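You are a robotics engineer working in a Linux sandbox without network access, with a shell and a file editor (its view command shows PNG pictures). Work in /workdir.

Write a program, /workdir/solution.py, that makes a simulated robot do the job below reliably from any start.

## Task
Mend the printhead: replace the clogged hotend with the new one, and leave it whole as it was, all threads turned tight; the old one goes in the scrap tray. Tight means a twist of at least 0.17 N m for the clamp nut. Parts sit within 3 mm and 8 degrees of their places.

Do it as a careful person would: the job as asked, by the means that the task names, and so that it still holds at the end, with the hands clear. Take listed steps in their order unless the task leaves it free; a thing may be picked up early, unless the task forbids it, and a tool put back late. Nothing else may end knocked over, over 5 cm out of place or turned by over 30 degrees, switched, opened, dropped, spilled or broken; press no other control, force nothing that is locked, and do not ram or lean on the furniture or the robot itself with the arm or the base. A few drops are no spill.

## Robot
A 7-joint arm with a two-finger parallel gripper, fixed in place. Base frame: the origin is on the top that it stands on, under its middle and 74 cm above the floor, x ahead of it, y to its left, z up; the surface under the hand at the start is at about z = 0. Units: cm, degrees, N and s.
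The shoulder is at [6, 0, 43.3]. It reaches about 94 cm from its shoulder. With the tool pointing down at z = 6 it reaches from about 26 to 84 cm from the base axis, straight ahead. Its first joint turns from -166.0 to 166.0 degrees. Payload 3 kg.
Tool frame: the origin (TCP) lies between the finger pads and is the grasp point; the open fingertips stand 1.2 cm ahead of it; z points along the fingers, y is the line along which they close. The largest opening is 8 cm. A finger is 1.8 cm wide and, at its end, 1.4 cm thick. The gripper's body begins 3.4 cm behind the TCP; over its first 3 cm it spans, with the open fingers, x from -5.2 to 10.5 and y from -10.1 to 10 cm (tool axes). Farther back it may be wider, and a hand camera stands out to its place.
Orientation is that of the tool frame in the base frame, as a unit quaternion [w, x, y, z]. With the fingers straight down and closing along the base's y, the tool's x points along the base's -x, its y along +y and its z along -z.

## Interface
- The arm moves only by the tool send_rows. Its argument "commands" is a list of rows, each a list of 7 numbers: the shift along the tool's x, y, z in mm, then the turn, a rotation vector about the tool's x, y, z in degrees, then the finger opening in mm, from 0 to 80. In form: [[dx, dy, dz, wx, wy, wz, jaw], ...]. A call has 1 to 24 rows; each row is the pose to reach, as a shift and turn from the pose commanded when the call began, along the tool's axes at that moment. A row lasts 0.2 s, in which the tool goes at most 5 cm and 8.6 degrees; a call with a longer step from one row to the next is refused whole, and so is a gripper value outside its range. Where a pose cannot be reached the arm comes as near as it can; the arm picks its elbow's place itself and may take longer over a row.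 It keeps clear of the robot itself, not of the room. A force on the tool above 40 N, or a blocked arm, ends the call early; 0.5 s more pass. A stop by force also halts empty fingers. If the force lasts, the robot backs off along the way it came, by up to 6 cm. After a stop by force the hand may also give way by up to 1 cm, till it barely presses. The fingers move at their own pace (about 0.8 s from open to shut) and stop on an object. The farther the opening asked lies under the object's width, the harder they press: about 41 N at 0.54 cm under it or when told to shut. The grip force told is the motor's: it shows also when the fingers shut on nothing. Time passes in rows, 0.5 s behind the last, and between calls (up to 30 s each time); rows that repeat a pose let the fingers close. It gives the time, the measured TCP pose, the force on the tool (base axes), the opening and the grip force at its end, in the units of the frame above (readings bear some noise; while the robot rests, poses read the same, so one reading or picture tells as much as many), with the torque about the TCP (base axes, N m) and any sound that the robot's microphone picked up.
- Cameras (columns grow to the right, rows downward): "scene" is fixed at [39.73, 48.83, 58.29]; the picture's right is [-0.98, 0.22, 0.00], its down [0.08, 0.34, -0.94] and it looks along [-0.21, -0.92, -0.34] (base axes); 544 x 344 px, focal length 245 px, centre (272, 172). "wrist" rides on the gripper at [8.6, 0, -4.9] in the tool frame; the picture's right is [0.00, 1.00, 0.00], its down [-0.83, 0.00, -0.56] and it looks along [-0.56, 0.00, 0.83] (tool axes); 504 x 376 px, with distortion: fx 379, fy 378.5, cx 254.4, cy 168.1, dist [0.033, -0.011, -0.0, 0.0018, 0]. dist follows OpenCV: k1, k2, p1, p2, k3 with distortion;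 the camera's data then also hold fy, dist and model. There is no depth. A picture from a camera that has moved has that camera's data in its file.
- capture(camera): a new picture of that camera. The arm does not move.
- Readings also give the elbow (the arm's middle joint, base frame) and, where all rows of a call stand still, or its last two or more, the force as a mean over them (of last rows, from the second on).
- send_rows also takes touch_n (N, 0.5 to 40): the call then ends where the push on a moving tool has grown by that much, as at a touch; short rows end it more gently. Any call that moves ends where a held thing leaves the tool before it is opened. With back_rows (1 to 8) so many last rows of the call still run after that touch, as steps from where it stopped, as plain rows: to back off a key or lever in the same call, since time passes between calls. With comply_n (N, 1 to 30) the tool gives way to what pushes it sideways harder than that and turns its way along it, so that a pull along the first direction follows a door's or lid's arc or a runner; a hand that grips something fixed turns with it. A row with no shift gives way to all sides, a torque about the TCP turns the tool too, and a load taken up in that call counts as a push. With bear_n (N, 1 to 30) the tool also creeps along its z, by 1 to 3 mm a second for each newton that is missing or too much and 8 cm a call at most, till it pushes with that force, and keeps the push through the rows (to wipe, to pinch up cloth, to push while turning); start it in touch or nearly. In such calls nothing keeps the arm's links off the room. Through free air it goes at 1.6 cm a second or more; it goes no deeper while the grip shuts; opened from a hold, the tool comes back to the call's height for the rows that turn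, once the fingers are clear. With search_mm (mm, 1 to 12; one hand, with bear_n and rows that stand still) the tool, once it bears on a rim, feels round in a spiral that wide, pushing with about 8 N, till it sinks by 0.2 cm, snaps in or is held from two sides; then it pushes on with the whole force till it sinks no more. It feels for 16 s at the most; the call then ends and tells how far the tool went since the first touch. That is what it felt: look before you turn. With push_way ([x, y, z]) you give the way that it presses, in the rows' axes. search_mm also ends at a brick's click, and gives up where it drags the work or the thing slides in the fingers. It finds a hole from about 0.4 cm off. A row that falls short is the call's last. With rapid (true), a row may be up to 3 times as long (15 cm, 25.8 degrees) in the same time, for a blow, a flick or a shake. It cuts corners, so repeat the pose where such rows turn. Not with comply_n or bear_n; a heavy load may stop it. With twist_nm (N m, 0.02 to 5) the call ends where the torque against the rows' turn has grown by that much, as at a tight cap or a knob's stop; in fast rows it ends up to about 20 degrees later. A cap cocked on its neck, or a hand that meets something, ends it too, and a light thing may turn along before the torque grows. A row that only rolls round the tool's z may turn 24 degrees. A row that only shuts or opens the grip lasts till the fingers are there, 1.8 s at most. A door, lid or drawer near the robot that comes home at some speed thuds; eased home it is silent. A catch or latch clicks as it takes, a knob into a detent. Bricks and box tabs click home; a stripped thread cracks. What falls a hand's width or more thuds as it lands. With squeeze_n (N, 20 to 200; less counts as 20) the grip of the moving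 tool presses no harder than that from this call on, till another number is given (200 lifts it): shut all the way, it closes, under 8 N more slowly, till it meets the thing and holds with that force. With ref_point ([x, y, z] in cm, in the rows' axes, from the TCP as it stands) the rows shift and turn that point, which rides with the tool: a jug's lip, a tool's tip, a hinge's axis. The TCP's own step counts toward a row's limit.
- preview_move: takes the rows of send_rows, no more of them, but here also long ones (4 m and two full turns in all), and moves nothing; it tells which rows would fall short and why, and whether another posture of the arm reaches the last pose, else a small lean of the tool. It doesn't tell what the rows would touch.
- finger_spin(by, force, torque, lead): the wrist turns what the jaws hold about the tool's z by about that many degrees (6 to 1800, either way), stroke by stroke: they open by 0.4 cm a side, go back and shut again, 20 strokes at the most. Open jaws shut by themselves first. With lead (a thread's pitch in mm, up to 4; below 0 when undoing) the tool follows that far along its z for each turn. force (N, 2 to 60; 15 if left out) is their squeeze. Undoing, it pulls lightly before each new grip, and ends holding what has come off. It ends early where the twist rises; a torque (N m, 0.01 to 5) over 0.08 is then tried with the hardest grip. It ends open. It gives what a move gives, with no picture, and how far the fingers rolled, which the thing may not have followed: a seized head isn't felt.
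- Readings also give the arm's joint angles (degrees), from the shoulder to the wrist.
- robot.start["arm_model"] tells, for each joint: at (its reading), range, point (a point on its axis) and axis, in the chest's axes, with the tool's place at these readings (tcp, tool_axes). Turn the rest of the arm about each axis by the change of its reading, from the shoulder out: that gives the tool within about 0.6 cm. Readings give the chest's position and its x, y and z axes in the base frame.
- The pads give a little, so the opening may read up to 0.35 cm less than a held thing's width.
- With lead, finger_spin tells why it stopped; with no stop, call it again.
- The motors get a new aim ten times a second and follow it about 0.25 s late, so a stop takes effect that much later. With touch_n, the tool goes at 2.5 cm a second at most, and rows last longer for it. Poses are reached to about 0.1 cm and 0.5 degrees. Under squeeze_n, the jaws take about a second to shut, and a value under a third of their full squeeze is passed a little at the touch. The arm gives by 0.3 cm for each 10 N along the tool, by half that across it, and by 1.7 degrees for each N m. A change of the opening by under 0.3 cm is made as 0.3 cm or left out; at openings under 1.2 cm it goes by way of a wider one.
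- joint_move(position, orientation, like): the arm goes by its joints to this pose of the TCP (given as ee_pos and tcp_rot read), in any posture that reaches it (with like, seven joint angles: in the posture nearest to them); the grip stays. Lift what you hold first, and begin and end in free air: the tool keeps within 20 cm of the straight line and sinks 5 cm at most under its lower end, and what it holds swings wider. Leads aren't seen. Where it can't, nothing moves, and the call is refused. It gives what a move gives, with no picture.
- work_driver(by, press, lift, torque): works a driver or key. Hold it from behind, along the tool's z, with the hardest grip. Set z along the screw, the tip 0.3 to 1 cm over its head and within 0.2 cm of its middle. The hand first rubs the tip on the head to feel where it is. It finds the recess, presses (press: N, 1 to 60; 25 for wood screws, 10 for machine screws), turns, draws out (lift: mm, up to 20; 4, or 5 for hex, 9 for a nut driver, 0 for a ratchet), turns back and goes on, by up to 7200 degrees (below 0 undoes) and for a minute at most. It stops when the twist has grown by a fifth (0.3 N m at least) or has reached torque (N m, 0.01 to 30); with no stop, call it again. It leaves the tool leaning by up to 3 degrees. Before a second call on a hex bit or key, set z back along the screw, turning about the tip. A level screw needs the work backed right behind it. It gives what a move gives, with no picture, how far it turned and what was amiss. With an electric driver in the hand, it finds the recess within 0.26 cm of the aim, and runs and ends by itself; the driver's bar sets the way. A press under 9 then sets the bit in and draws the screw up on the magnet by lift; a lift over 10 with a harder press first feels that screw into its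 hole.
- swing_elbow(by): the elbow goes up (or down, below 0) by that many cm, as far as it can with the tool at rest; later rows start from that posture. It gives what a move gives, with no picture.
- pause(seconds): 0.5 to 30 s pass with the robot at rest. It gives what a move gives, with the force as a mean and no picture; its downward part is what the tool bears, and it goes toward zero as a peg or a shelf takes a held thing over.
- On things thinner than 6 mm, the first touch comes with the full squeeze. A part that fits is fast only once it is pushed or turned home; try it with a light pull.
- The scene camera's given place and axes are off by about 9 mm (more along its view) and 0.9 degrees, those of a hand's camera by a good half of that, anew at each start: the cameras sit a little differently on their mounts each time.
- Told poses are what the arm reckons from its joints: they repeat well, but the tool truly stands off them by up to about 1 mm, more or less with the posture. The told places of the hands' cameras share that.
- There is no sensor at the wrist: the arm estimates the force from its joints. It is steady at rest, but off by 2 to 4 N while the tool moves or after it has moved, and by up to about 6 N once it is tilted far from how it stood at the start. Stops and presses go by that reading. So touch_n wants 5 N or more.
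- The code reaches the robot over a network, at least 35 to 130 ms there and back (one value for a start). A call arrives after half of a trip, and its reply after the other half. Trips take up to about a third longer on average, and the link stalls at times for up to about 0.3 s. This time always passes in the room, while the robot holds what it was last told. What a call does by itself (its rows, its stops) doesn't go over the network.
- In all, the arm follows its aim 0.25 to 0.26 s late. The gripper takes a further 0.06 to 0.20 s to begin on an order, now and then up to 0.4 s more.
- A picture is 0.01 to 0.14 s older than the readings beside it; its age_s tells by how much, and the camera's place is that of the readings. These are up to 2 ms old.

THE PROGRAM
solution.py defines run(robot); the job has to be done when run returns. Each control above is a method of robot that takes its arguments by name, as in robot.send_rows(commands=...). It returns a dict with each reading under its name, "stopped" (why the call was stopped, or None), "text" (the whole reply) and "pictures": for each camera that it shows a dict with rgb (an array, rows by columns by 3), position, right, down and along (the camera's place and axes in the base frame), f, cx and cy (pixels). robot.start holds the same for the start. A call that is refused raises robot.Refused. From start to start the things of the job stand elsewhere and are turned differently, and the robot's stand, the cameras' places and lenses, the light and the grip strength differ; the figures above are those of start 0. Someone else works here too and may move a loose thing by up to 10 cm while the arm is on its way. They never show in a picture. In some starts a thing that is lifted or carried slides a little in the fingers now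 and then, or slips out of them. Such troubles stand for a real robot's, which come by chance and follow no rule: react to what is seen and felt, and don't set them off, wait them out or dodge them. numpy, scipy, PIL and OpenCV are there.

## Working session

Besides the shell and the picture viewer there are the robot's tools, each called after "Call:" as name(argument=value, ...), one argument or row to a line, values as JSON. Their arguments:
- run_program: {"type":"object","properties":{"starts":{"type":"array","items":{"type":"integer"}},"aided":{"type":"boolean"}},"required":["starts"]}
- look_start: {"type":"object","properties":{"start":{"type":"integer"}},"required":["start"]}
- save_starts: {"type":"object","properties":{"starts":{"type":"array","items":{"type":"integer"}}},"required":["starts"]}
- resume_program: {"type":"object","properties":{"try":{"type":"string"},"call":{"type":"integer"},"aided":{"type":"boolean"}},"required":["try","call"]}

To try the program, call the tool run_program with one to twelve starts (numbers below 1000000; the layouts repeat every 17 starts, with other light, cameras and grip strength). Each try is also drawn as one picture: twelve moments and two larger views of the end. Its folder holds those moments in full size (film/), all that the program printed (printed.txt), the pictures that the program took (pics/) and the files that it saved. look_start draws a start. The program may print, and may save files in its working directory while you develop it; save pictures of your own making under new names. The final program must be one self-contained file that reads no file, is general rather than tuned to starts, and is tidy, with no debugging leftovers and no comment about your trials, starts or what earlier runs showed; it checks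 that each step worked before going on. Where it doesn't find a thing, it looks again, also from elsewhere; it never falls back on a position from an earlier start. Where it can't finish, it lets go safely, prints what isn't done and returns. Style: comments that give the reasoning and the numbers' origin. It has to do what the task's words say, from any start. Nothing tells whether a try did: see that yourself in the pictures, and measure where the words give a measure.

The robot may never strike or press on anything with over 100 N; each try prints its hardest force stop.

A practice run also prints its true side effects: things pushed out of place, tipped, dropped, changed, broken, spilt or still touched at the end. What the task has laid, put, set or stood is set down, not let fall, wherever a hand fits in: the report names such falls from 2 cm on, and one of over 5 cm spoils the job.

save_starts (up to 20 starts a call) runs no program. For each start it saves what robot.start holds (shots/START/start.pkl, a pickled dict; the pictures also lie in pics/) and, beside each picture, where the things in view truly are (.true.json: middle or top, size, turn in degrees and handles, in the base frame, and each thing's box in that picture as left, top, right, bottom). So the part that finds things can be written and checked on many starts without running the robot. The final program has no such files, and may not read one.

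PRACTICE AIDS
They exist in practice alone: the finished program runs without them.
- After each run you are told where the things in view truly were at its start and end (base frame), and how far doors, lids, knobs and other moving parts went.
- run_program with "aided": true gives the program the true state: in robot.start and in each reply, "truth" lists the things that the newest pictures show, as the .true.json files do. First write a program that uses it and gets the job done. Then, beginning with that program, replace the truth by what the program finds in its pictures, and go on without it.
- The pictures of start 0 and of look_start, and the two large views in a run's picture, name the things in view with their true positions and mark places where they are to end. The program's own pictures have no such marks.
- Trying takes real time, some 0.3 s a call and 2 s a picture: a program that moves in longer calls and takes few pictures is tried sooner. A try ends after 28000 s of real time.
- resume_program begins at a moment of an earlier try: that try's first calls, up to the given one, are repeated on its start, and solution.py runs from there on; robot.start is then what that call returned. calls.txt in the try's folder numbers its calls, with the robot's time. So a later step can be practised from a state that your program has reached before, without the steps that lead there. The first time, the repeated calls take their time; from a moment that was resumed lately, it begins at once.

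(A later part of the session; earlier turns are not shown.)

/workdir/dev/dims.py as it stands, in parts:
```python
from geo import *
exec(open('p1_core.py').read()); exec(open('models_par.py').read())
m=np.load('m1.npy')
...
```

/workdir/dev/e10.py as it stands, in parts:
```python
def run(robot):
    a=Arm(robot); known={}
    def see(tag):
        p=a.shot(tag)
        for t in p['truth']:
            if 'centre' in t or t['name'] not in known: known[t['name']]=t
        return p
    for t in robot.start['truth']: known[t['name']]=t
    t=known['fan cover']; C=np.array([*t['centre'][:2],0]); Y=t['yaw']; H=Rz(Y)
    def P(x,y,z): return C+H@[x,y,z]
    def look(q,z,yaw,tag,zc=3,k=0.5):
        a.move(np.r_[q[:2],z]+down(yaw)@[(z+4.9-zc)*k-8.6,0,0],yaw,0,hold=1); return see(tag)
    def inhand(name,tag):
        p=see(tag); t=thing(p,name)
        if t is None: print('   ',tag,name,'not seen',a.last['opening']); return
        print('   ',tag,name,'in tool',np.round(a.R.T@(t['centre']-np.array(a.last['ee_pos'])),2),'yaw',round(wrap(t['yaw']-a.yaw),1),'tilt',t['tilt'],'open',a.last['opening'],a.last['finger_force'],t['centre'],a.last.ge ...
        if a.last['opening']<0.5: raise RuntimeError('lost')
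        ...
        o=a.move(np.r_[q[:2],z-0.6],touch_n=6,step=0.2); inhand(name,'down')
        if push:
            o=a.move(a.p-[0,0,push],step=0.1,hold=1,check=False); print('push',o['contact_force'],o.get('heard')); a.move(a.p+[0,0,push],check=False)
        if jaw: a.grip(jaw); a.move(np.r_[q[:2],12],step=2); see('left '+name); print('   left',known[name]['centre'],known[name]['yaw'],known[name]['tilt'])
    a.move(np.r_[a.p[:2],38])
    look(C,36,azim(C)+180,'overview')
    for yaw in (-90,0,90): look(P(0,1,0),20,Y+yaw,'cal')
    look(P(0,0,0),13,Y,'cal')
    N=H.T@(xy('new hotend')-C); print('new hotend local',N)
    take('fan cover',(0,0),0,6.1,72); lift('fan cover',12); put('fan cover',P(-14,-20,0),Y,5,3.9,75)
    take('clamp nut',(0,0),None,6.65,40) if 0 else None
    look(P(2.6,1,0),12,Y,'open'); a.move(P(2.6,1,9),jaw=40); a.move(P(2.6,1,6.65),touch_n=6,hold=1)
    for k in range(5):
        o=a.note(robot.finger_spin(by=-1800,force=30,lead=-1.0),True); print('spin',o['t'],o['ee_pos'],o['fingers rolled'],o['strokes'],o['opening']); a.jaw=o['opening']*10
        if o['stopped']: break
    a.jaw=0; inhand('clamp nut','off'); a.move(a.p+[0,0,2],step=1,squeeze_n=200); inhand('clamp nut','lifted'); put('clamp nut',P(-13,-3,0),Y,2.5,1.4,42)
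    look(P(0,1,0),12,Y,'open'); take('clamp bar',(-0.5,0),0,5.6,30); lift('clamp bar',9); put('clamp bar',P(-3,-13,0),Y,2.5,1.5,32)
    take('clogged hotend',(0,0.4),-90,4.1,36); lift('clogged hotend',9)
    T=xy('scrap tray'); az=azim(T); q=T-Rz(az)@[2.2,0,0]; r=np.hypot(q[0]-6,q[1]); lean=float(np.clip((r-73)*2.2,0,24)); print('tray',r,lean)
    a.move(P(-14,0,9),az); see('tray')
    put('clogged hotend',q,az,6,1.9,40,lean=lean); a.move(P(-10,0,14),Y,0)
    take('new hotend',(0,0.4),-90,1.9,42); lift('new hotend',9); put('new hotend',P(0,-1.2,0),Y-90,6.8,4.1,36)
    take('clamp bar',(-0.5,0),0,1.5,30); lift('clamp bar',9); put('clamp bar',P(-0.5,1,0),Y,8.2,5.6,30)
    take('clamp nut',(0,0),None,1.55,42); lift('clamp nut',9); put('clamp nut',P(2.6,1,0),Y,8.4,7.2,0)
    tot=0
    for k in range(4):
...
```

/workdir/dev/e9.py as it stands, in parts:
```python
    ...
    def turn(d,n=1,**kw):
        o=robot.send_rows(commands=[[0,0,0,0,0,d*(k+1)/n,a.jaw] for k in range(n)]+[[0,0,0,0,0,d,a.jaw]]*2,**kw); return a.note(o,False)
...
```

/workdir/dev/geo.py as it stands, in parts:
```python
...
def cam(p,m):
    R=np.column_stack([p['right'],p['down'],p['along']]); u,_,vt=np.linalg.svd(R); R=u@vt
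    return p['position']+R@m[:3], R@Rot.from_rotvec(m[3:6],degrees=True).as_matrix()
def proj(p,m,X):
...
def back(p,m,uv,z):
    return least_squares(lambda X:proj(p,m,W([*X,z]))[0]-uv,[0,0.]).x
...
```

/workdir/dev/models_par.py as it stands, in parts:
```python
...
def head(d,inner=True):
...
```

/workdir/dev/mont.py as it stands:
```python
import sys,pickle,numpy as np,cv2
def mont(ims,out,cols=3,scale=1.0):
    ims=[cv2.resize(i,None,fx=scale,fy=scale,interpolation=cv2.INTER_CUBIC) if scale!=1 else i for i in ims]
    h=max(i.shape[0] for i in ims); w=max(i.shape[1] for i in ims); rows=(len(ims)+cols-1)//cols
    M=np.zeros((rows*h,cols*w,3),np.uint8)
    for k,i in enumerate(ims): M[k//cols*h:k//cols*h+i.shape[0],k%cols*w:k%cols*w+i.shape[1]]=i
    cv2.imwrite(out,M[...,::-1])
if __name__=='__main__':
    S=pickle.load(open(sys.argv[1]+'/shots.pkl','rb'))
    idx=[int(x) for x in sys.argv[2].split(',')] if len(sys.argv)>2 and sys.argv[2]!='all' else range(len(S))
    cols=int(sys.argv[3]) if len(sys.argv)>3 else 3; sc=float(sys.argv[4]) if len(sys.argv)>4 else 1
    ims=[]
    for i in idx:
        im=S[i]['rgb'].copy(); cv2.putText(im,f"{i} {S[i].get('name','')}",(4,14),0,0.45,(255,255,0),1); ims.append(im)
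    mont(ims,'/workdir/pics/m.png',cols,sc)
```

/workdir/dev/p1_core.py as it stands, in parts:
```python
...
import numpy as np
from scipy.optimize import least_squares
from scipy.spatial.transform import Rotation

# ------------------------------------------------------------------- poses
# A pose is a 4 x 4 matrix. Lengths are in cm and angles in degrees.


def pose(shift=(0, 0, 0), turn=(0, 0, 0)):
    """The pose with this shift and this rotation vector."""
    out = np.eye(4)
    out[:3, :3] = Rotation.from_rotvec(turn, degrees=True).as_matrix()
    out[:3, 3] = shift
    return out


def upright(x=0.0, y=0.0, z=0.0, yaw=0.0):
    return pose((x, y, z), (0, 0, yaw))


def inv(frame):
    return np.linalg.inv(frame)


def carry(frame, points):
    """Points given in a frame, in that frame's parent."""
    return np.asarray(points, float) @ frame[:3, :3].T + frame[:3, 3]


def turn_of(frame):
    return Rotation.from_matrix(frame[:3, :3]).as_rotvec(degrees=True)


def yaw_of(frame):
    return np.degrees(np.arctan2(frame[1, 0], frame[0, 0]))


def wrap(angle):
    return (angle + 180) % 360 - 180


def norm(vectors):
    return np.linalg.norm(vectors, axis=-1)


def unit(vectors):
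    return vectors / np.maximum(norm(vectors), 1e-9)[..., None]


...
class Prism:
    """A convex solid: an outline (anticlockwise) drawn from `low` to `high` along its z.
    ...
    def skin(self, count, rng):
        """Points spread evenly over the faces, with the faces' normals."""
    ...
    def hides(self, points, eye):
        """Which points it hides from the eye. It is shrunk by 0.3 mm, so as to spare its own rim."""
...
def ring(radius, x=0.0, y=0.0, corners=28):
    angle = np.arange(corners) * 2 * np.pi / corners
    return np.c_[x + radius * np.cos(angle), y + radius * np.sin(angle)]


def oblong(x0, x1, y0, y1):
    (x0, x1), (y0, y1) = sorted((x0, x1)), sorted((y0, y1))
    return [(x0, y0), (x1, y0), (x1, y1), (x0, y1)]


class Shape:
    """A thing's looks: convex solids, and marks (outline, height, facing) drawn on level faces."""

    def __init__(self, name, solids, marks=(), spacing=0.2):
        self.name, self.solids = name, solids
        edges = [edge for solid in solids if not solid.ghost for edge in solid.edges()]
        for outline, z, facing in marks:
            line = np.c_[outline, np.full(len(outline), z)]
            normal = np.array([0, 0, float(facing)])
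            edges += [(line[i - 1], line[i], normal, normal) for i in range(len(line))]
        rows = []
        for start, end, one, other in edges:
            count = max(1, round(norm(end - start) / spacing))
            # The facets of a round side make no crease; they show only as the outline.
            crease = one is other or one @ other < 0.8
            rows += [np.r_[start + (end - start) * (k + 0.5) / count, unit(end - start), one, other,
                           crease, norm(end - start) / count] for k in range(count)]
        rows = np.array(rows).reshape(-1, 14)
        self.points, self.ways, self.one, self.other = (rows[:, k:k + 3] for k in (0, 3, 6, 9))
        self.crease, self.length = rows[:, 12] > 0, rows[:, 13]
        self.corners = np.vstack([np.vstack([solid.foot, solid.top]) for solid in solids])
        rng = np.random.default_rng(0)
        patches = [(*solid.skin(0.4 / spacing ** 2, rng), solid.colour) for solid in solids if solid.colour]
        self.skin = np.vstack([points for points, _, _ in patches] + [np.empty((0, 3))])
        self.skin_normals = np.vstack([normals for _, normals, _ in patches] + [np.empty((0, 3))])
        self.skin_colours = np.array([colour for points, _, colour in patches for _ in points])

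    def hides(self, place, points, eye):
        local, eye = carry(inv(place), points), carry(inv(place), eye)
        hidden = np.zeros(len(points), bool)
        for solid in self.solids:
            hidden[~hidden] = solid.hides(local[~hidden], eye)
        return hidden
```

View /workdir/pics/m.png

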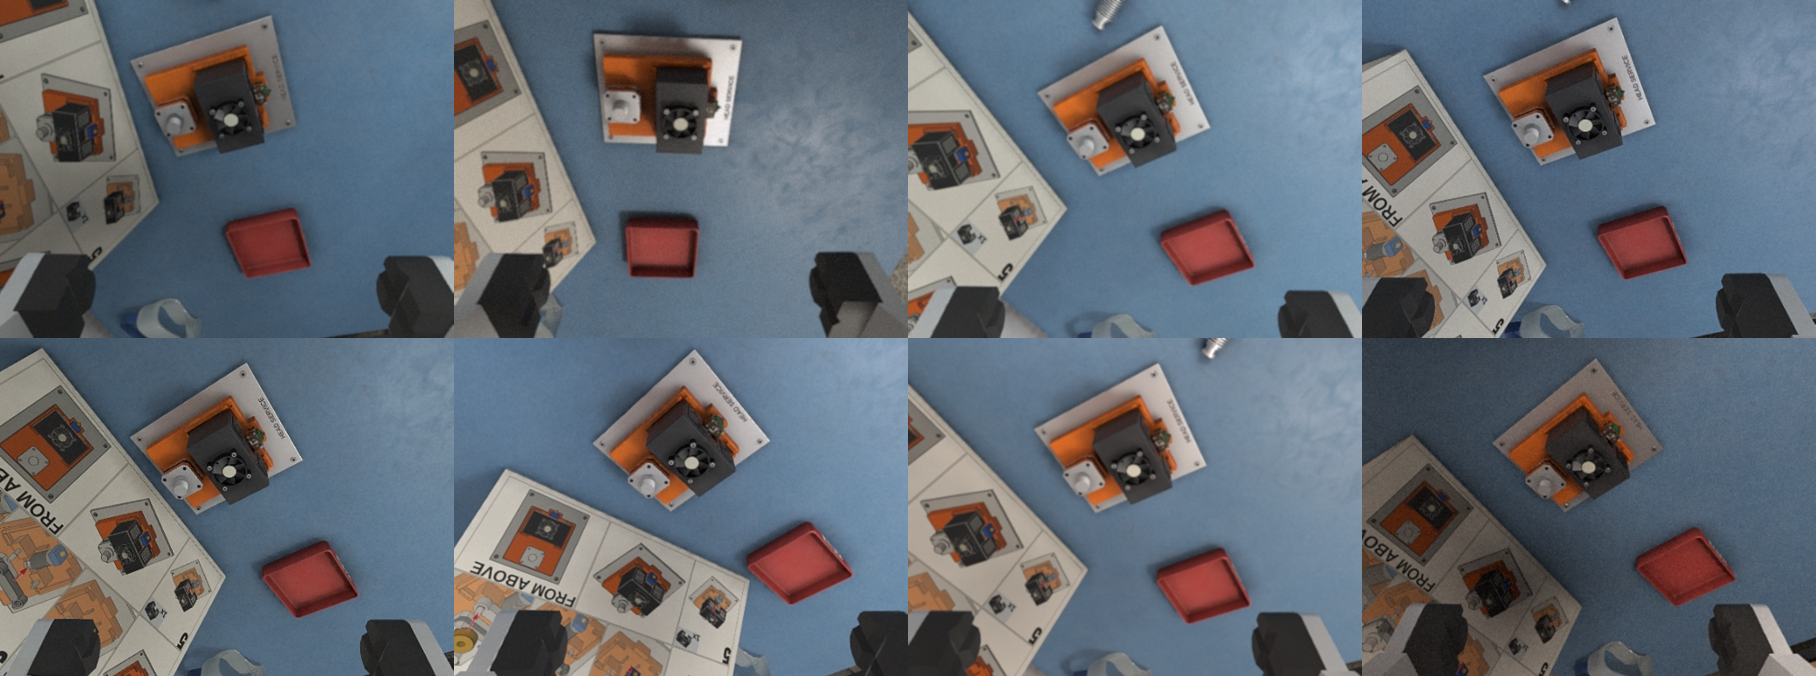

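```bash
cd /workdir/dev; cat > p2_things.py <<'E'


# ------------------------------------------------------------------ things
# All sizes were measured on the parts, in close pictures from several sides. Each frame has its origin
# under the part's middle, so that a part rests on the bench at z = 0. In the head's frame the nozzle
# points along -y and the motor stands at +y.

ALONG_Y = pose(turn=(-90, 0, 0))
BOTH = (-1, 1)


def head_parts():
    w, c = 2.083, 1.59
    motor = np.array([(c, -w), (w, -c), (w, c), (c, w), (-c, w), (-w, c), (-w, -c), (-c, -w)]) + (0, 7.095)
    solids = [Prism(oblong(-7.47, 7.47, -6.98, 10.47), 0, 0.55, "grey"),  # plate
              Prism(oblong(-5.34, 5.34, -3.54, 9.33), 0.55, 2.09, "orange"),  # carriage
              Prism(oblong(-1.54, 1.54, -4.58, -3.54), 0.55, 2.09, "orange"),  # rest for the heater block
              Prism(motor, 2.2, 4.42), Prism(ring(0.806, 0, 7.095), 4.42, 6.2, ghost=True),
              Prism(ring(0.3, 2.6, 1, 12), 4.1, 6.2), Prism(ring(0.3, -2.6, 1, 12), 4.1, 5.3)]  # stud, post
    for s in BOTH:
        solids += [Prism(oblong(s * 1.31, s * 3.68, 0.3, 1.69), 2.2, 4.1),  # pillar
                   Prism(oblong(s * 4.65, s * 5.3, -2.9, 2.9), 2.2, 3.1, ghost=True)]  # guides for the cover
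        solids += [Prism(oblong(s * 3.0, s * 4.6, t * 2.85, t * 3.4), 2.2, 3.1, ghost=True) for t in BOTH]
    marks = [(ring(0.806, 0, 7.095), 6.2)]
    marks += [(ring(0.232, s * 1.548, 7.095 + t * 1.548, 12), 4.42) for s in BOTH for t in BOTH]
    marks += [(ring(0.157, s * 6.6, y, 8), 0.81) for s in BOTH for y in (-6.0, 9.48)]
    return solids, marks


def cover_parts(z=0.0):
    screws = [(s * 1.602, t * 1.602) for s in BOTH for t in BOTH]
    solids = [Prism(oblong(-4.58, 4.58, -2.76, 2.76), z, z + 4.89, "black"),
              Prism(ring(1.95), z + 4.89, z + 5.72, ghost=True)]  # fan
    solids += [Prism(ring(0.33, x, y, 8), z + 4.89, z + 5.9, ghost=True) for x, y in screws]
    return solids, [(ring(0.773), z + 5.74)] + [(ring(0.264, x, y, 12), z + 5.92) for x, y in screws]


def hotend_solids(block):
    def piece(outline, start, end, colour=None, **more):
        return Prism(outline, start, end, colour, upright(z=1.1) @ ALONG_Y, **more)

    fins = [piece(ring(1.047), -0.769 + 0.321 * k, -0.641 + 0.321 * k, "grey") for k in range(9)]
    return fins + [piece(ring(0.06, corners=12), -3.34, -2.84, taper=6.4),  # nozzle
                   piece(ring(0.386, corners=12), -2.84, -2.53),
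                   piece(oblong(-1.054, 1.054, -1.054, 1.054), -2.53, -1.39, block),
                   piece(ring(0.2, corners=12), -1.39, -0.769), piece(ring(0.6), -0.769, 1.93, ghost=True),
                   piece(ring(0.806), 1.93, 2.338), piece(ring(0.606), 2.338, 2.923),  # collar, groove
                   piece(ring(0.806), 2.923, 3.262)]


def tray_solids():
    solids = [Prism(oblong(-5.8, 5.8, -5.3, 5.3), 0, 0.4, "red", ghost=True)]
    for s in BOTH:
        solids += [Prism(oblong(-6.3, 6.3, s * 5.3, s * 5.8), 0, 2.5, "red"),
                   Prism(oblong(s * 5.8, s * 6.3, -5.3, 5.3), 0, 2.5, "red")]
    return solids


def fingers(opening):
    """The fingers in the tool's frame, drawn a little large: they serve to leave out what they hide."""
    gap = opening / 2
    return Shape([Prism(oblong(-x, x, s * (gap + inner), s * (gap + outer)), -3.4, tip, ghost=True)
                  for s in BOTH for x, inner, outer, tip in ((1.0, -0.05, 1.6, 1.3), (1.2, 0.5, 2.3, 0.2))])


HEAD, COVER, NUT, BAR, OLD, NEW, TRAY = ("printhead", "fan cover", "clamp nut", "clamp bar",
                                         "clogged hotend", "new hotend", "scrap tray")
SHAPES = {
    HEAD: Shape(*head_parts(), spacing=0.4),
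    COVER: Shape(*cover_parts(), spacing=0.3),
    NUT: Shape([Prism(ring(1.224, corners=40), 0, 1.39, "brass")], [(ring(0.319), 1.4)], 0.15),
    BAR: Shape([Prism(oblong(-1.87, 1.87, -0.634, 0.634), 0, 1, "grey")]
               + [Prism(ring(0.762, s * 2.6), 0, 1) for s in BOTH], [(ring(0.452, s * 2.6), 1) for s in BOTH], 0.15),
    OLD: Shape(hotend_solids("burnt"), spacing=0.15),
    NEW: Shape(hotend_solids("sock"), spacing=0.15),
    TRAY: Shape(tray_solids(), spacing=0.4),
}
SHUT_HEAD = Shape(*(a + b for a, b in zip(head_parts(), cover_parts(2.2))), spacing=0.4)
# Where the parts sit in the head. A hotend's groove, 2.63 from its middle, lies between the pillars (y = 1).
SEATS = {COVER: upright(0, 0, 2.2), NUT: upright(2.6, 1, 5.1), BAR: upright(0, 1, 4.1),
         OLD: upright(0, -1.62, 2.2), NEW: upright(0, -1.62, 2.2)}
E
python3 - <<'E'
import re
s=open('p1_core.py').read()
s=s.replace('''and marks (outline, height, facing) drawn on level faces."""

    def __init__(self, name, solids, marks=(), spacing=0.2):
        self.name, self.solids = name, solids''','''and marks (outline, height) drawn on faces that look up."""

    def __init__(self, solids, marks=(), spacing=0.2):
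        self.solids = solids''')
s=s.replace('''        for outline, z, facing in marks:
            line = np.c_[outline, np.full(len(outline), z)]
            normal = np.array([0, 0, float(facing)])
            edges += [(line[i - 1], line[i], normal, normal) for i in range(len(line))]''','''        for outline, z in marks:
            line = np.c_[outline, np.full(len(outline), z)]
            edges += [(line[i - 1], line[i], UP, UP) for i in range(len(line))]''')
s=s.replace('''Lengths are in cm and angles in degrees.

''','''Lengths are in cm and angles in degrees.

UP = np.array([0.0, 0.0, 1.0])

''',1)
s=s.replace("from scipy.optimize import least_squares\n","")
open('p1_core.py','w').write(s)
E
cat > p3_view.py <<'E'


# ---------------------------------------------------------------- pictures


class Mount:
    """A camera's pose on what carries it, and how unsure that is (shift in cm, turn in degrees)."""

    def __init__(self, frame, doubt=np.zeros(6)):
        self.frame, self.doubt = frame, np.asarray(doubt, float)


def camera_pose(picture):
    axes = np.column_stack([picture["right"], picture["down"], picture["along"]])
    return pose(picture["position"], Rotation.from_matrix(axes).as_rotvec(degrees=True))


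def colour_classes(rgb):
    """Masks of the colours that the things have.

    Hue and saturation are used, since shade and brightness vary widely; the bounds lie about midway
    between the things' own values. Black is told against the bench, which fills most of a picture.
    """
    smooth = cv2.GaussianBlur(rgb.astype(np.float32) / 255, (0, 0), 1.0)
    hue, rich, light = cv2.split(cv2.cvtColor(smooth, cv2.COLOR_RGB2HSV))
    blue = (hue > 185) & (hue < 240)
    bench = blue & (rich > 0.16) & (rich < 0.62)
    usual = np.median(light[bench]) if bench.any() else np.median(light)
    hue = wrap(hue)
    return {"bench": bench & (light > 0.3 * usual),
            "sock": blue & (rich > 0.6),
            "orange": (hue > 12) & (hue < 34) & (rich > 0.55),
            "brass": (hue > 34) & (hue < 65) & (rich > 0.4),
            "red": (np.abs(hue) < 12) & (rich > 0.4),
            "grey": (rich < 0.25) & (light > 0.35 * usual),
            "burnt": ~blue & (rich < 0.6),
            "black": (light < 0.65 * usual) & (rich < 0.45)}


class View:
    """One picture, with where it was taken from."""

    def __init__(self, picture, carrier, mount, opening=None):
        self.carrier, self.mount = carrier, mount
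        self.fingers = [] if opening is None else [(fingers(opening), carrier)]
        self.focal = np.array([picture["f"], picture.get("fy") or picture["f"]], float)
        self.centre = np.array([picture["cx"], picture["cy"]], float)
        self.dist = np.zeros(5) if picture.get("dist") is None else np.asarray(picture["dist"], float)
        self.size = np.array(picture["rgb"].shape[1::-1])
        self.colours = colour_classes(picture["rgb"])
        # The square root evens out the grain, and the edges' contrast, between light and shade.
        self.tones = cv2.GaussianBlur(16 * np.sqrt(picture["rgb"].astype(np.float32)), (0, 0), 0.7)

    @property
    def camera(self):
        return self.carrier @ self.mount.frame

    def project(self, points, margin=0):
        """The points' pixels, and which of them lie in the picture."""
        local = carry(inv(self.camera), points)
        ahead = local[..., 2] > 1
        x, y = (np.clip(local[..., k] / np.where(ahead, local[..., 2], 1), -2, 2) for k in (0, 1))
        k1, k2, p1, p2, k3 = self.dist
        r2 = np.minimum(x * x + y * y, 2)  # Far outside the picture the polynomial would fold back.
        gain = 1 + r2 * (k1 + r2 * (k2 + r2 * k3))
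        pixels = np.stack([x * gain + 2 * p1 * x * y + p2 * (r2 + 2 * x * x),
                           y * gain + 2 * p2 * x * y + p1 * (r2 + 2 * y * y)], -1) * self.focal + self.centre
        return pixels, ahead & np.all((pixels >= margin) & (pixels <= self.size - 1 - margin), -1)

    def read(self, image, pixels):
        column, row = (np.clip(np.rint(pixels[..., k]), 0, self.size[k] - 1).astype(int) for k in (0, 1))
        return image[row, column]

    def shows(self, points, screens):
        """Which points are in the picture and behind neither a finger nor one of the (shape, place) screens."""
        shown = self.project(points, margin=4)[1]
        for shape, place in list(screens) + self.fingers:
            shown[shown] = ~shape.hides(place, points[shown], self.camera[:3, 3])
        return shown

    def edges_of(self, shape, place, screens):
        """The indices of the shape's edge points that should show: its outline and its creases."""
        sight = carry(inv(place), self.camera[:3, 3]) - shape.points
        one, other = (sight * shape.one).sum(1) > 0, (sight * shape.other).sum(1) > 0
        index = np.flatnonzero((one != other) | (one & other & shape.crease))
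        return index[self.shows(carry(place, shape.points[index]), [(shape, place), *screens])]

    def skin_of(self, shape, place, screens):
        sight = carry(inv(place), self.camera[:3, 3]) - shape.skin
        index = np.flatnonzero((unit(sight) * shape.skin_normals).sum(1) > 0.15)
        return index[self.shows(carry(place, shape.skin[index]), [(shape, place), *screens])]

    def trace(self, shape, place, index):
        """Pixels of these edge points, and the edges' normals in the picture."""
        pixels = self.project(carry(place, shape.points[index]))[0]
        way = unit(self.project(carry(place, shape.points[index] + 0.01 * shape.ways[index]))[0] - pixels)
        return pixels, np.stack([-way[..., 1], way[..., 0]], -1)

    def nearest_edges(self, pixels, normals, reach):
        """How far along each normal the picture has an edge (px), and how clear that is (0 to 1)."""
        steps = np.arange(-reach - 1, reach + 1.01, 0.5)
        line = pixels[:, None] + normals[:, None] * steps[:, None]
        along = np.c_[normals[:, 1], -normals[:, 0]][:, None]
        # Three lines side by side: an edge that runs the expected way adds up, grain and knurls don't.
        tones = sum(cv2.remap(self.tones, (line + k * along).astype(np.float32), None, cv2.INTER_LINEAR,
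                              borderMode=cv2.BORDER_REPLICATE) for k in (-1.2, 0, 1.2)) / 3
        slope, steps = norm(tones[:, 2:] - tones[:, :-2]), steps[1:-1]
        inner = slope[:, 1:-1]
        peak = (inner >= slope[:, :-2]) & (inner > slope[:, 2:])
        merit = np.where(peak, np.minimum(inner, 30) * np.exp(-0.5 * (steps[1:-1] / reach) ** 2), 0)
        row, best = np.arange(len(pixels)), merit.argmax(1) + 1
        before, at, after = (slope[row, best + k] for k in (-1, 0, 1))
        offset = steps[best] + np.clip(0.25 * (before - after) / np.minimum(before - 2 * at + after, -1e-6), -1, 1)
        # Grain makes slopes of up to 4 tones a pixel; 20 is a plain edge.
        return offset, np.where(merit.max(1) > 0, np.clip((at - 4) / 16, 0, 1), 0)

    def edge_field(self, blur):
        """The edges' directions as a blurred field of (cos 2a, sin 2a): clutter cancels out in it."""
        gx, gy = (cv2.Sobel(self.tones, cv2.CV_32F, *order, scale=0.125) for order in ((1, 0), (0, 1)))
        field = np.dstack([(gx * gx - gy * gy).sum(2), 2 * (gx * gy).sum(2)])
        return blur * cv2.GaussianBlur(field / (norm(field)[..., None] + 60), (0, 0), blur)


def fit(views, shape, place, doubt, screens=(), reaches=(6, 4, 2.5, 1.5), calibrate=False):
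    """Moves a shape till its edges lie on those in the pictures; returns the new place.

    `doubt` tells how far the place may be off, as shift and turn in the shape's own axes (0 holds it).
    Edges are looked for within each of the `reaches` (px) in turn. With `calibrate` the camera's mount is
    moved too. The steps are Gauss-Newton's, with little weight on stray matches.
    """
    mount = views[0].mount
    doubt = np.r_[doubt, mount.doubt if calibrate else np.zeros(6)]
    free = doubt > 0
    stiffness, gone = np.diag(doubt[free] ** -2.0), np.zeros(free.sum())
    for reach in reaches:
        slopes, offsets, weights = [], [], []
        for view in views:
            index = view.edges_of(shape, place, screens)
            if len(index) < 6:
                continue
            pixels, normals = view.trace(shape, place, index)
            offset, clear = view.nearest_edges(pixels, normals, reach)
            to_camera = inv(view.camera) @ place
            seen = carry(to_camera, shape.points[index])
            pull = normals * view.focal / seen[:, 2:]
            pull = np.c_[pull, -(pull * seen[:, :2]).sum(1) / seen[:, 2]]
            own = pull @ to_camera[:3, :3]
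            slopes.append(np.c_[own, np.radians(np.cross(shape.points[index], own)),
                                -pull, -np.radians(np.cross(seen, pull))][:, free])
            offsets.append(offset)
            weights.append(clear * 0.3)  # Neighbours err alike, so each counts as a reading good to 2 px.
        if not slopes:
            break
        slope, offset, weight = np.vstack(slopes), np.concatenate(offsets), np.concatenate(weights)
        step = np.zeros(len(gone))
        for slack in (1.0, 0.6, 0.35, 0.35, 0.35, 0.35):
            trust = weight / (1 + ((offset - slope @ step) / (slack * reach)) ** 2)
            step = np.linalg.solve(slope.T @ (slope * trust[:, None]) + stiffness,
                                   slope.T @ (trust * offset) - stiffness @ gone)
        gone += step
        change = np.zeros(12)
        change[free] = step
        place = place @ pose(change[:3], change[3:6])
        mount.frame = mount.frame @ pose(change[6:9], change[9:])
    return place


def agreement(view, shape, place, screens=()):
    """How well the picture bears a thing out, from 0 to 1: the shares of its edges and of its colours found."""
    index = view.edges_of(shape, place, screens)
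    if len(index) < 15:
        return 0.0, 0.0
    offset, clear = view.nearest_edges(*view.trace(shape, place, index), 3)
    edges = np.mean(np.minimum(2 * clear, 1) * np.exp(-0.5 * (offset / 1.2) ** 2))
    index = view.skin_of(shape, place, screens)
    pixels, names = view.project(carry(place, shape.skin[index]))[0], shape.skin_colours[index]
    shares = [view.read(view.colours[name], pixels[names == name]).mean() for name in np.unique(names)]
    return edges, np.mean(shares) if shares else 0.0
E
cat > t0.py <<'E'
import pickle,glob,time,sys
for f in sorted(glob.glob('/workdir/dev/p[1-3]_*.py')): exec(open(f).read())
from mont import mont
np.set_printoptions(precision=2,suppress=True,linewidth=200)
RUNS=(18,19,20,21,27,29,31,32)
NOM=np.eye(4); NOM[:3,:3]=Rotation.from_matrix([[0,-0.8272,-0.562],[1,0,0],[0,-0.562,0.8272]]).as_matrix(); NOM[:3,3]=8.6,0,-4.83
def toolof(p):
    q=p['tcp_rot']; return pose(p['ee_pos'],Rotation.from_quat([*q[1:],q[0]]).as_rotvec(degrees=True))
HALF={'fan cover':2.9,'clamp nut':.7,'clamp bar':.5,'new hotend':1.1,'clogged hotend':1.1}
def truth(p):
    out={}
    for t in p['truth']:
        n=t['name']
        if n in HALF: out[n]=upright(*(np.array(t['centre'])-[0,0,HALF[n]]),t['yaw'])
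        if n==TRAY: out[n]=upright(*t['top'][:2],0,t['yaw'])
    return out
def load(s,run='013'):
    S=pickle.load(open(f'/workdir/runs/{run}_start{s}/shots.pkl','rb')); m=Mount(NOM.copy(),[1,1,1,1,1,1])
    V=[View(p,toolof(p),m,p['opening']) for p in S]; return S,V,m
def overlay(p,v,items,sc=1.5):
    im=cv2.resize(p['rgb'],None,fx=sc,fy=sc,interpolation=cv2.INTER_CUBIC)
    for k,(sh,T) in enumerate(items):
        i=v.edges_of(sh,T,items[:k]+items[k+1:])
        for u in v.project(carry(T,sh.points[i]))[0]: cv2.circle(im,tuple(np.round(((u+.5)*sc-.5)*4).astype(int)),3,(0,255,0),-1,cv2.LINE_AA,2)
    return im
E
cat > t1.py <<'E'
exec(open('t0.py').read())
out={}
for s in RUNS:
    S,V,m=load(s); T=truth(S[0])[COVER]@upright(z=-2.2); t=time.time()
    # single-view fits first, then the joint one
    P=[fit([v],SHUT_HEAD,T,[2,2,2,2,2,2],reaches=(30,20,12,8,5,3,2)) for v in V[:5]]
    print(s,[np.round(agreement(v,SHUT_HEAD,p),2) for v,p in zip(V,P)],round(time.time()-t,1))
    H=fit(V[:5],SHUT_HEAD,T,[1,1,0,0,0,3],reaches=(30,20,14,10,7,5,3,2,1.5),calibrate=True)
    d=inv(NOM)@m.frame; e=inv(T)@H
    print('   mount',d[:3,3],turn_of(d),'head err',e[:3,3],turn_of(e),[np.round(agreement(v,SHUT_HEAD,H),2) for v in V[:5]])
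    out[s]=(m.frame,H)
pickle.dump(out,open('cal.pkl','wb'))
E
python3 t1.py
```

```text
18 [array([0.76, 0.89]), array([0.56, 0.87]), array([0.82, 0.91]), array([0.85, 0.77]), array([0.8 , 0.93])] 0.2
   mount [-0.16  0.44  0.32] [-0.43 -0.   -0.12] head err [-0.01 -0.07  0.  ] [ 0.    0.   -0.15] [array([0.76, 0.89]), array([0.83, 0.88]), array([0.8 , 0.92]), array([0.85, 0.77]), array([0.79, 0.93])]
19 [array([0.76, 0.89]), array([0.79, 0.88]), array([0.79, 0.89]), array([0.81, 0.78]), array([0.8 , 0.94])] 0.2
   mount [-0.02  0.27 -0.53] [-0.18  0.57 -0.09] head err [0.05 0.03 0.  ] [0.   0.   0.36] [array([0.75, 0.89]), array([0.74, 0.9 ]), array([0.78, 0.89]), array([0.78, 0.77]), array([0.79, 0.94])]
20 [array([0.79, 0.88]), array([0.84, 0.87]), array([0.85, 0.92]), array([0.86, 0.81]), array([0.83, 0.92])] 0.2
   mount [-0.1  -0.37 -0.13] [ 0.75 -0.23 -0.48] head err [0.12 0.04 0.  ] [ 0.    0.   -0.24] [array([0.79, 0.88]), array([0.81, 0.87]), array([0.83, 0.92]), array([0.85, 0.81]), array([0.83, 0.92])]
21 [array([0.86, 0.9 ]), array([0.88, 0.88]), array([0.89, 0.92]), array([0.9 , 0.83]), array([0.88, 0.93])] 0.2
   mount [ 0.44 -0.06  0.34] [-0.17  0.36  0.65] head err [-0.04  0.02  0.  ] [ 0.    0.   -0.19] [array([0.85, 0.91]), array([0.86, 0.88]), array([0.87, 0.91]), array([0.88, 0.83]), array([0.86, 0.93])]
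27 [array([0.85, 0.89]), array([0.89, 0.91]), array([0.89, 0.94]), array([0.92, 0.81]), array([0.89, 0.95])] 0.2
   mount [-0.03 -0.51 -0.46] [0.29 0.04 0.26] head err [-0.05  0.01  0.  ] [ 0.    0.   -0.38] [array([0.84, 0.9 ]), array([0.86, 0.91]), array([0.86, 0.94]), array([0.91, 0.81]), array([0.88, 0.94])]
29 [array([0.82, 0.85]), array([0.89, 0.88]), array([0.89, 0.91]), array([0.87, 0.8 ]), array([0.85, 0.92])] 0.2
   mount [-0.58 -0.    0.32] [-0.22 -0.55  0.37] head err [0.05 0.03 0.  ] [ 0.    0.   -0.25] [array([0.8 , 0.85]), array([0.86, 0.87]), array([0.89, 0.92]), array([0.86, 0.8 ]), array([0.85, 0.93])]
31 [array([0.8 , 0.87]), array([0.84, 0.88]), array([0.86, 0.91]), array([0.87, 0.8 ]), array([0.83, 0.92])] 0.2
   mount [ 0.63  0.06 -0.14] [ 1.12 -0.15 -0.15] head err [0.   0.01 0.  ] [ 0.    0.   -0.08] [array([0.8 , 0.87]), array([0.82, 0.88]), array([0.83, 0.9 ]), array([0.85, 0.79]), array([0.82, 0.92])]
32 [array([0.76, 0.85]), array([0.89, 0.86]), array([0.86, 0.92]), array([0.89, 0.74]), array([0.84, 0.93])] 0.2
   mount [ 0.03 -0.4  -1.27] [-0.34  0.35 -0.06] head err [-0.04  0.05  0.  ] [ 0.    0.   -0.11] [array([0.74, 0.86]), array([0.87, 0.85]), array([0.84, 0.92]), array([0.88, 0.73]), array([0.82, 0.93])]
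```

```bash
cd /workdir/dev; python3 - <<'E'
s=open('p3_view.py').read()
s=s.replace('''    def edges_of(self, shape, place, screens):''','''    def edges_of(self, shape, place, screens, most=2000):''')
s=s.replace('''        index = np.flatnonzero((one != other) | (one & other & shape.crease))
''','''        index = thinned(np.flatnonzero((one != other) | (one & other & shape.crease)), most)
''')
s=s.replace('''    def skin_of(self, shape, place, screens):''','''    def skin_of(self, shape, place, screens, most=2000):''')
s=s.replace('''        index = np.flatnonzero((unit(sight) * shape.skin_normals).sum(1) > 0.15)
''','''        index = thinned(np.flatnonzero((unit(sight) * shape.skin_normals).sum(1) > 0.15), most)
''')
s=s.replace('''def colour_classes(rgb):''','''def thinned(index, most):
    return index if len(index) <= most else np.random.default_rng(0).choice(index, most, replace=False)


def colour_classes(rgb):''')
s+='''

def search(view, shape, middle, radius, yaws, screens=()):
    """Likely upright places of a thing within a radius of a point and at its height, the best first.

    A grid of places is scored by colours and by the edges' directions. Its step is a sixteenth of the
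    thing's size, from where `fit` finds the rest of the way.
    """
    size = norm(np.ptp(shape.corners, axis=0))
    step, count = size / 16, int(radius * 16 / size)
    cells = np.mgrid[-count:count + 1, -count:count + 1].reshape(2, -1).T
    cells = cells[norm(cells) <= count + 0.5]
    spots = middle + np.c_[cells * step, np.zeros(len(cells))]
    pixels, keep = view.project(spots + UP * shape.corners[:, 2].mean())
    if not keep.any():
        return []
    scale = view.focal[0] / np.median(norm(spots[keep] - view.camera[:3, 3]))
    colours = {name: view.colours[name].astype(np.float32) for name in np.unique(shape.skin_colours)}
    for mask in colours.values():  # Only spots with all of the thing's colours nearby are worth scoring.
        keep &= view.read(cv2.blur(mask, (int(0.8 * size * scale) + 1,) * 2), pixels) > 0.008
    blur = max(1.0, 0.5 * step * scale)
    field = view.edge_field(blur)
    colours = {name: cv2.GaussianBlur(mask, (0, 0), blur / 2) for name, mask in colours.items()}
    tiles, spots, scored = cells[keep] // 12, spots[keep], []
    for tile in np.unique(tiles, axis=0):  # Within a tile the same edges show, and run the same way.
        group = spots[(tiles == tile).all(1)]
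        for yaw in yaws:
            place = upright(*group.mean(0), yaw)
            edges, skin = view.edges_of(shape, place, screens, 200), view.skin_of(shape, place, screens, 120)
            if len(edges) < 20 or len(skin) < 8:
                continue
            nx, ny = view.trace(shape, place, edges)[1].T
            found = view.read(field, view.project(group[:, None] + shape.points[edges] @ place[:3, :3].T)[0])
            score = (found * np.c_[nx * nx - ny * ny, 2 * nx * ny]).sum((1, 2)) / max(len(edges), 50)
            pixels = view.project(group[:, None] + shape.skin[skin] @ place[:3, :3].T)[0]
            for name, mask in colours.items():
                own = shape.skin_colours[skin] == name
                score += view.read(mask, pixels[:, own]).sum(1) / max(own.sum(), 1) / len(colours)
            scored += [(score[k], yaw, group[k]) for k in np.argsort(-score)[:2]]
    best = []
    for _, yaw, spot in sorted(scored, key=lambda entry: -entry[0]):
        if all(norm(spot - other) > 2.5 * step or abs(wrap(yaw - turn)) > 25 for turn, other in best):
            best.append((yaw, spot))
        if len(best) == 8:
            break
    return [upright(*spot, yaw) for yaw, spot in best]


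def best_fit(view, shape, guesses, doubt, screens=(), reaches=(10, 7, 4, 2.5, 1.5)):
    """Fits each guess; returns (merit, place) for all of them, the best first."""
    places = [fit([view], shape, guess, doubt, screens, reaches) for guess in guesses]
    merits = [edges * min(1.0, 0.3 + colours) for edges, colours in
              (agreement(view, shape, place, screens) for place in places)]
    return sorted(zip(merits, places), key=lambda entry: -entry[0])
'''
open('p3_view.py','w').write(s)
E
cat > t2.py <<'E'
exec(open('t0.py').read())
import json
for s in range(17):
    d=pickle.load(open(f'../shots/{s}/start.pkl','rb')); p=d['pictures']['scene']
    T=truth({'truth':json.load(open(f'../shots/{s}/pics/000_scene.true.json'))['things']}).get(COVER)
    v=View(p,camera_pose(p),Mount(np.eye(4))); t=time.time()
    G=search(v,SHUT_HEAD,np.zeros(3),88,range(0,360,15))
    R=best_fit(v,SHUT_HEAD,G,[2,2,1,0,0,10],reaches=(3,2,1.5))
    print(s,round(time.time()-t,1),[(round(m,2),round(norm((P-T)[:2,3]),1),round(wrap(yaw_of(P)-yaw_of(T)))) for m,P in R[:5]] if T is not None else [(round(m,2),P[:2,3],yaw_of(P)) for m,P in R[:3]])
for s in RUNS:
    S=pickle.load(open(f'/workdir/runs/013_start{s}/shots.pkl','rb')); p=S[0]; v=View(p,toolof(p),Mount(NOM.copy()),8); T=truth(p)[COVER]; t=time.time()
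    G=search(v,SHUT_HEAD,T[:3,3]*[1,1,0]+[3,3,0],35,range(0,360,10))
    R=best_fit(v,SHUT_HEAD,G,[2,2,1.5,1,1,10])
    print(s,round(time.time()-t,1),[(round(m,2),round(norm((P-T)[:2,3]),1),round(wrap(yaw_of(P)-yaw_of(T)))) for m,P in R[:5]])
E
python3 t2.py | sed 's/np.float64//g'
```

```text
0 1.3 [((0.79), (1.4), 0), ((0.59), (4.6), 180), ((0.42), (3.0), -88), ((0.4), (24.0), 94), ((0.38), (24.8), 5)]
1 1.4 [((0.84), (2.3), 0), ((0.36), (2.1), 180), ((0.32), (0.8), 90), ((0.31), (4.8), -27), ((0.28), (68.8), -108)]
2 1.8 [((0.85), (0.9), -1), ((0.49), (4.2), 179), ((0.36), (4.3), -1), ((0.36), (2.8), 90), ((0.3), (4.1), -91)]
3 1.9 [((0.74), (0.6), 1), ((0.56), (2.9), -179), ((0.44), (24.9), -10), ((0.37), (25.0), 76), ((0.35), (33.8), 83)]
4 0.3 [((0.89), (0.4), 1), ((0.42), (0.4), -179), ((0.28), (1.8), -24), ((0.27), (0.5), 31), ((0.25), (4.7), 106)]
5 1.0 [((0.76), (1.2), -1), ((0.54), (1.7), 180), ((0.39), (24.9), -13), ((0.33), (28.8), -90), ((0.31), (25.8), -105)]
6 0.6 [((0.76), (2.1), 1), ((0.47), (1.8), -21), ((0.47), (3.9), 27), ((0.42), (4.1), -180), ((0.41), (1.7), -80)]
7 0.5 [((0.81), (1.3), 0), ((0.42), (1.9), 102), ((0.39), (1.7), -25), ((0.38), (2.4), -74), ((0.36), (3.6), 30)]
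8 2.4 [((0.76), (1.4), 1), ((0.61), (4.2), -178), ((0.48), (33.3), -3), ((0.46), (2.6), 93), ((0.43), (3.1), -32)]
9 1.7 [((0.81), (1.0), 1), ((0.62), (2.4), -180), ((0.47), (2.0), -91), ((0.45), (21.9), -14), ((0.44), (1.6), 90)]
10 0.7 [((0.84), (0.8), 0), ((0.4), (1.5), -27), ((0.37), (4.3), 30), ((0.33), (7.4), -167), ((0.31), (8.7), 163)]
11 1.6 [((0.76), (4.9), 1), ((0.59), (7.2), 25), ((0.58), (9.1), -85), ((0.56), (9.1), -178), ((0.55), (5.9), 76)]
12 0.7 [((0.9), (1.5), 0), ((0.46), (5.1), -180), ((0.36), (27.5), -73), ((0.32), (27.3), 17), ((0.27), (3.4), 31)]
13 2.0 [((0.8), (0.8), 0), ((0.34), (89.0), 93), ((0.31), (83.4), -84), ((0.29), (1.2), 56), ((0.27), (87.2), 178)]Traceback (most recent call last):
  File "/workdir/dev/t2.py", line 5, in <module>
    T=truth({'truth':json.load(open(f'../shots/{s}/pics/000_scene.true.json'))['things']}).get(COVER)
      ~~~~~^^^^^^^^^^^^^^^^^^^^^^^^^^^^^^^^^^^^^^^^^^^^^^^^^^^^^^^^^^^^^^^^^^^^^^^^^^^^^^^
  File "<string>", line 15, in truth
KeyError: 'top'
```

```bash
cd /workdir/dev; sed -i "s/out\[n\]=upright(\*t\['top'\]\[:2\],0,t\['yaw'\])/out[n]=upright(*t.get('top',t.get('centre'))[:2],0,t['yaw'])/" t0.py; sed -i 's/for s in range(17)/for s in range(14,17)/' t2.py; python3 t2.py | sed 's/np.float64//g'
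cat > t3.py <<'E'
exec(open('t0.py').read())
CAL=pickle.load(open('cal.pkl','rb'))
YAWS={NUT:[0],BAR:range(0,180,10),TRAY:range(0,180,10),COVER:range(0,180,10),NEW:range(0,360,10),OLD:range(0,360,10)}
for s in RUNS:
    S,V,m=load(s); m.frame,H=CAL[s]; print('==',s)
    for i,(p,v) in enumerate(zip(S,V)):
        if not (p['name'].startswith(('pre','left','overview')) or i==1): continue
        TT=truth(p)
        for n,T in TT.items():
            if not (n in p['name'] or (i<2 and n in(TRAY,NEW))): continue
            if T[2,3]>1: continue
            scr=[(SHAPES[HEAD],H)]+[(SHAPES[o],P) for o,P in TT.items() if o!=n]; t=time.time()
            G=search(v,SHAPES[n],T[:3,3]+[2,2,0],25,YAWS[n],scr); R=best_fit(v,SHAPES[n],G,[1,1,0,0,0,10*(n!=NUT)],scr)
            per=360 if n in(NEW,OLD) else 180
            print(i,p['name'][:4],n,round(time.time()-t,1),[(round(mm,2),round(norm((P-T)[:2,3]),2),round((yaw_of(P)-yaw_of(T)+per/2)%per-per/2,1) if n!=NUT else 0) for mm,P in R[:3]],np.round(agreement(v,SHAPES[n],R[0][1],scr),2) if R else '')
E
python3 t3.py | sed 's/np.float64//g; s/[()]//g' | head -70
```

```text
14 0.4 [((0.54), (1.9), 1), ((0.28), (2.1), 89), ((0.25), (4.5), -90), ((0.24), (6.2), 103), ((0.23), (6.1), -13)]
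15 1.2 [((0.62), (0.6), 8), ((0.5), (0.9), -9), ((0.42), (0.3), 91), ((0.41), (26.0), -95), ((0.4), (1.4), -87)]
16 0.8 [((0.77), (2.1), 1), ((0.5), (3.7), 100), ((0.47), (4.3), 24), ((0.39), (6.0), -166), ((0.37), (2.7), -74)]
18 1.2 [((0.76), (0.9), 0), ((0.19), (20.5), -101), ((0.18), (20.9), -101), ((0.18), (20.3), 79), ((0.16), (20.4), -21)]
19 1.4 [((0.76), (0.5), 0), ((0.3), (4.0), -180), ((0.23), (28.5), 101), ((0.2), (29.3), -80), ((0.2), (1.5), 24)]
20 1.3 [((0.79), (0.8), -1), ((0.29), (30.0), -24), ((0.27), (26.6), -5), ((0.26), (1.6), 94), ((0.26), (26.3), -95)]
21 1.3 [((0.85), (0.8), 0), ((0.24), (26.1), -96), ((0.23), (26.3), 87), ((0.23), (27.1), -4), ((0.22), (27.6), 86)]
27 1.5 [((0.85), (0.9), 0), ((0.29), (2.1), 94), ((0.29), (7.1), 180), ((0.26), (22.9), 88), ((0.25), (25.2), 177)]
29 1.5 [((0.82), (1.0), 0), ((0.35), (2.4), -179), ((0.28), (27.7), -73), ((0.26), (26.2), 107), ((0.26), (23.8), 107)]
31 1.4 [((0.8), (1.0), 0), ((0.27), (1.8), -12), ((0.22), (27.2), -88), ((0.22), (27.8), 92), ((0.21), (27.4), 4)]
32 1.4 [((0.76), (1.0), 0), ((0.28), (32.9), -10), ((0.26), (27.1), -7), ((0.24), (31.8), 83), ((0.2), (26.4), -98)]
== 18
0 over new hotend 0.0 [] 
0 over scrap tray 2.1 [0.57, 0.24, 0.1, 0.57, 0.23, 0.2, 0.48, 0.79, 88.2] [0.57 0.94]
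1 cal new hotend 3.9 [0.66, 0.06, 0.4, 0.45, 21.92, 170.6, 0.4, 25.29, 18.6] [0.66 0.83]
1 cal scrap tray 0.0 [] 
11 left fan cover 1.9 [0.81, 0.13, -0.5, 0.31, 1.57, -0.5, 0.07, 18.01, 9.8] [0.81 0.99]
17 left clamp nut 0.3 [0.78, 0.11, 0, 0.15, 0.94, 0, 0.15, 1.09, 0] [0.78 0.7 ]
25 left clamp bar 5.9 [0.67, 0.08, -0.2, 0.28, 15.23, 81.8, 0.25, 15.49, -89.9] [0.67 1.  ]
33 left clogged hotend 5.7 [0.57, 0.21, -0.0, 0.54, 1.14, -175.9, 0.42, 0.96, 151.1] [0.57 0.72]
34 pre  new hotend 2.8 [0.59, 0.23, 0.2, 0.38, 0.24, 19.2, 0.33, 0.62, -179.6] [0.59 0.87]
41 pre  clamp bar 4.6 [0.68, 0.1, -0.2, 0.37, 15.05, 35.6, 0.28, 7.8, 15.8] [0.68 1.  ]
48 pre  clamp nut 0.2 [0.77, 0.1, 0, 0.15, 1.04, 0, 0.13, 0.92, 0] [0.77 0.72]
58 pre  fan cover 1.5 [0.82, 0.15, -0.4, 0.2, 2.99, -0.4, 0.12, 15.43, 3.3] [0.82 0.99]
== 19
0 over new hotend 0.0 [] 
0 over scrap tray 2.1 [0.5, 0.31, 2.9, 0.43, 1.06, -85.8, 0.4, 0.53, -87.3] [0.5  0.92]
1 cal new hotend 0.0 [] 
1 cal scrap tray 0.0 [] 
11 left fan cover 1.7 [0.74, 0.05, 0.4, 0.19, 2.51, -34.9, 0.17, 6.53, 34.0] [0.74 0.89]
17 left clamp nut 0.2 [0.73, 0.1, 0, 0.21, 1.07, 0, 0.17, 1.55, 0] [0.75 0.67]
25 left clamp bar 5.8 [0.45, 0.26, 1.6, 0.37, 9.99, -89.5, 0.3, 8.17, 1.2] [0.45 1.  ]
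33 left clogged hotend 7.1 [0.58, 0.28, 0.6, 0.49, 1.0, 176.1, 0.25, 18.12, -169.7] [0.58 0.77]
34 pre  new hotend 1.3 [0.55, 0.2, -1.4, 0.34, 0.29, -27.7, 0.31, 0.6, -178.5] [0.55 0.86]
41 pre  clamp bar 5.0 [0.45, 0.16, 0.8, 0.33, 9.92, -89.3, 0.25, 9.17, 57.1] [0.45 1.  ]
48 pre  clamp nut 0.2 [0.75, 0.09, 0, 0.19, 1.04, 0, 0.14, 0.99, 0] [0.75 0.69]
50 pre  clamp nut 0.2 [0.72, 0.05, 0, 0.27, 0.98, 0, 0.15, 1.5, 0] [0.74 0.68]
51 pre  clamp nut 0.2 [0.74, 0.04, 0, 0.24, 1.0, 0, 0.17, 1.41, 0] [0.75 0.68]
61 pre  fan cover 1.2 [0.9, 0.1, 0.2, 0.16, 1.21, -20.1, 0.16, 2.19, 34.9] [0.9  0.83]
== 20
0 over new hotend 0.0 [] 
0 over scrap tray 1.7 [0.56, 0.53, -1.3, 0.46, 0.31, 3.7, 0.39, 1.08, 87.3] [0.56 0.91]
1 cal new hotend 0.9 [0.51, 0.33, -7.7, 0.41, 0.86, 28.6, 0.31, 0.67, -35.1] [0.51 0.89]
1 cal scrap tray 0.0 [] 
11 left fan cover 1.4 [0.88, 0.19, -0.2, 0.3, 3.01, -0.4, 0.18, 5.02, -0.3] [0.88 0.94]
17 left clamp nut 0.2 [0.73, 0.15, 0, 0.14, 1.07, 0, 0.12, 1.03, 0] [0.75 0.66]
25 left clamp bar 4.3 [0.78, 0.12, -0.1, 0.4, 10.07, 89.3, 0.25, 9.3, 56.0] [0.78 1.  ]
33 left clogged hotend 4.6 [0.57, 1.33, 178.2, 0.53, 0.46, -7.7, 0.51, 0.36, 9.1] [0.57 0.86]
34 pre  new hotend 1.4 [0.55, 0.11, -0.7, 0.34, 1.05, -172.6, 0.31, 0.25, -29.6] [0.55 0.87]
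41 pre  clamp bar 4.2 [0.78, 0.11, -0.1, 0.36, 10.12, 89.7, 0.33, 7.53, -0.2] [0.78 1.  ]
48 pre  clamp nut 0.2 [0.71, 0.19, 0, 0.15, 1.13, 0, 0.12, 1.06, 0] [0.73 0.66]
58 pre  fan cover 1.2 [0.81, 0.17, -0.2, 0.29, 3.02, -0.3, 0.21, 0.17, -18.1] [0.81 0.92]
== 21
0 over new hotend 0.0 [] 
0 over scrap tray 1.8 [0.61, 0.44, -0.6, 0.44, 0.84, 87.5, 0.44, 0.83, 87.7] [0.61 0.91]
1 cal new hotend 0.0 [] 
1 cal scrap tray 0.0 [] 
11 left fan cover 1.1 [0.91, 0.07, -0.1, 0.34, 1.82, -0.2, 0.13, 1.18, -75.0] [0.91 0.96]
17 left clamp nut 0.2 [0.81, 0.05, 0, 0.21, 0.94, 0, 0.19, 0.9, 0] [0.81 0.71]
== 27
0 over new hotend 0.0 [] 
0 over scrap tray 1.7 [0.57, 0.4, -1.4, 0.54, 0.26, -1.4, 0.43, 0.81, 87.6] [0.57 0.95]
1 cal new hotend 0.0 [] 
1 cal scrap tray 0.0 [] 
11 left fan cover 1.4 [0.9, 0.13, -0.7, 0.3, 2.82, -0.8, 0.17, 4.88, -0.8] [0.9  0.96]
17 left clamp nut 0.2 [0.83, 0.09, 0, 0.19, 0.85, 0, 0.17, 0.86, 0] [0.84 0.7 ]
25 left clamp bar 4.8 [0.81, 0.11, -0.4, 0.43, 9.92, 89.5, 0.32, 9.8, 49.7] [0.81 1.  ]
33 left clogged hotend 7.5 [0.61, 0.29, -0.2, 0.59, 1.12, 171.6, 0.47, 0.95, -168.3] [0.61 0.78]
34 pre  new hotend 1.5 [0.62, 0.29, -0.7, 0.39, 1.26, -177.1, 0.38, 0.32, -22.8] [0.62 0.87]
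41 pre  clamp bar 4.5 [0.83, 0.12, -0.3, 0.41, 9.93, 89.5, 0.28, 9.14, 55.5] [0.83 1.  ]
48 pre  clamp nut 0.2 [0.82, 0.07, 0, 0.17, 0.87, 0, 0.17, 0.91, 0] [0.82 0.72]
58 pre  fan cover 1.3 [0.9, 0.11, -0.5, 0.27, 2.78, -0.5, 0.18, 2.59, 89.5] [0.9  0.94]
== 29
0 over new hotend 0.0 [] 
0 over scrap tray 1.6 [0.6, 0.31, -0.4, 0.48, 2.32, -0.6, 0.41, 2.17, -0.6] [0.6  0.99]
1 cal new hotend 0.0 [] 
1 cal scrap tray 0.0 [] 
11 left fan cover 1.5 [0.87, 0.07, -0.4, 0.42, 3.22, -0.4, 0.26, 2.68, -0.5] [0.87 0.91]
17 left clamp nut 0.2 [0.78, 0.07, 0, 0.21, 0.95, 0, 0.18, 0.99, 0] [0.84 0.63]
25 left clamp bar 4.8 [0.85, 0.03, 0.2, 0.4, 10.02, 89.7, 0.34, 7.72, -0.4] [0.85 1.  ]
33 left clogged hotend 7.4 [0.61, 0.18, -1.0, 0.6, 1.08, 177.0, 0.48, 0.89, -163.3] [0.61 0.81]
```

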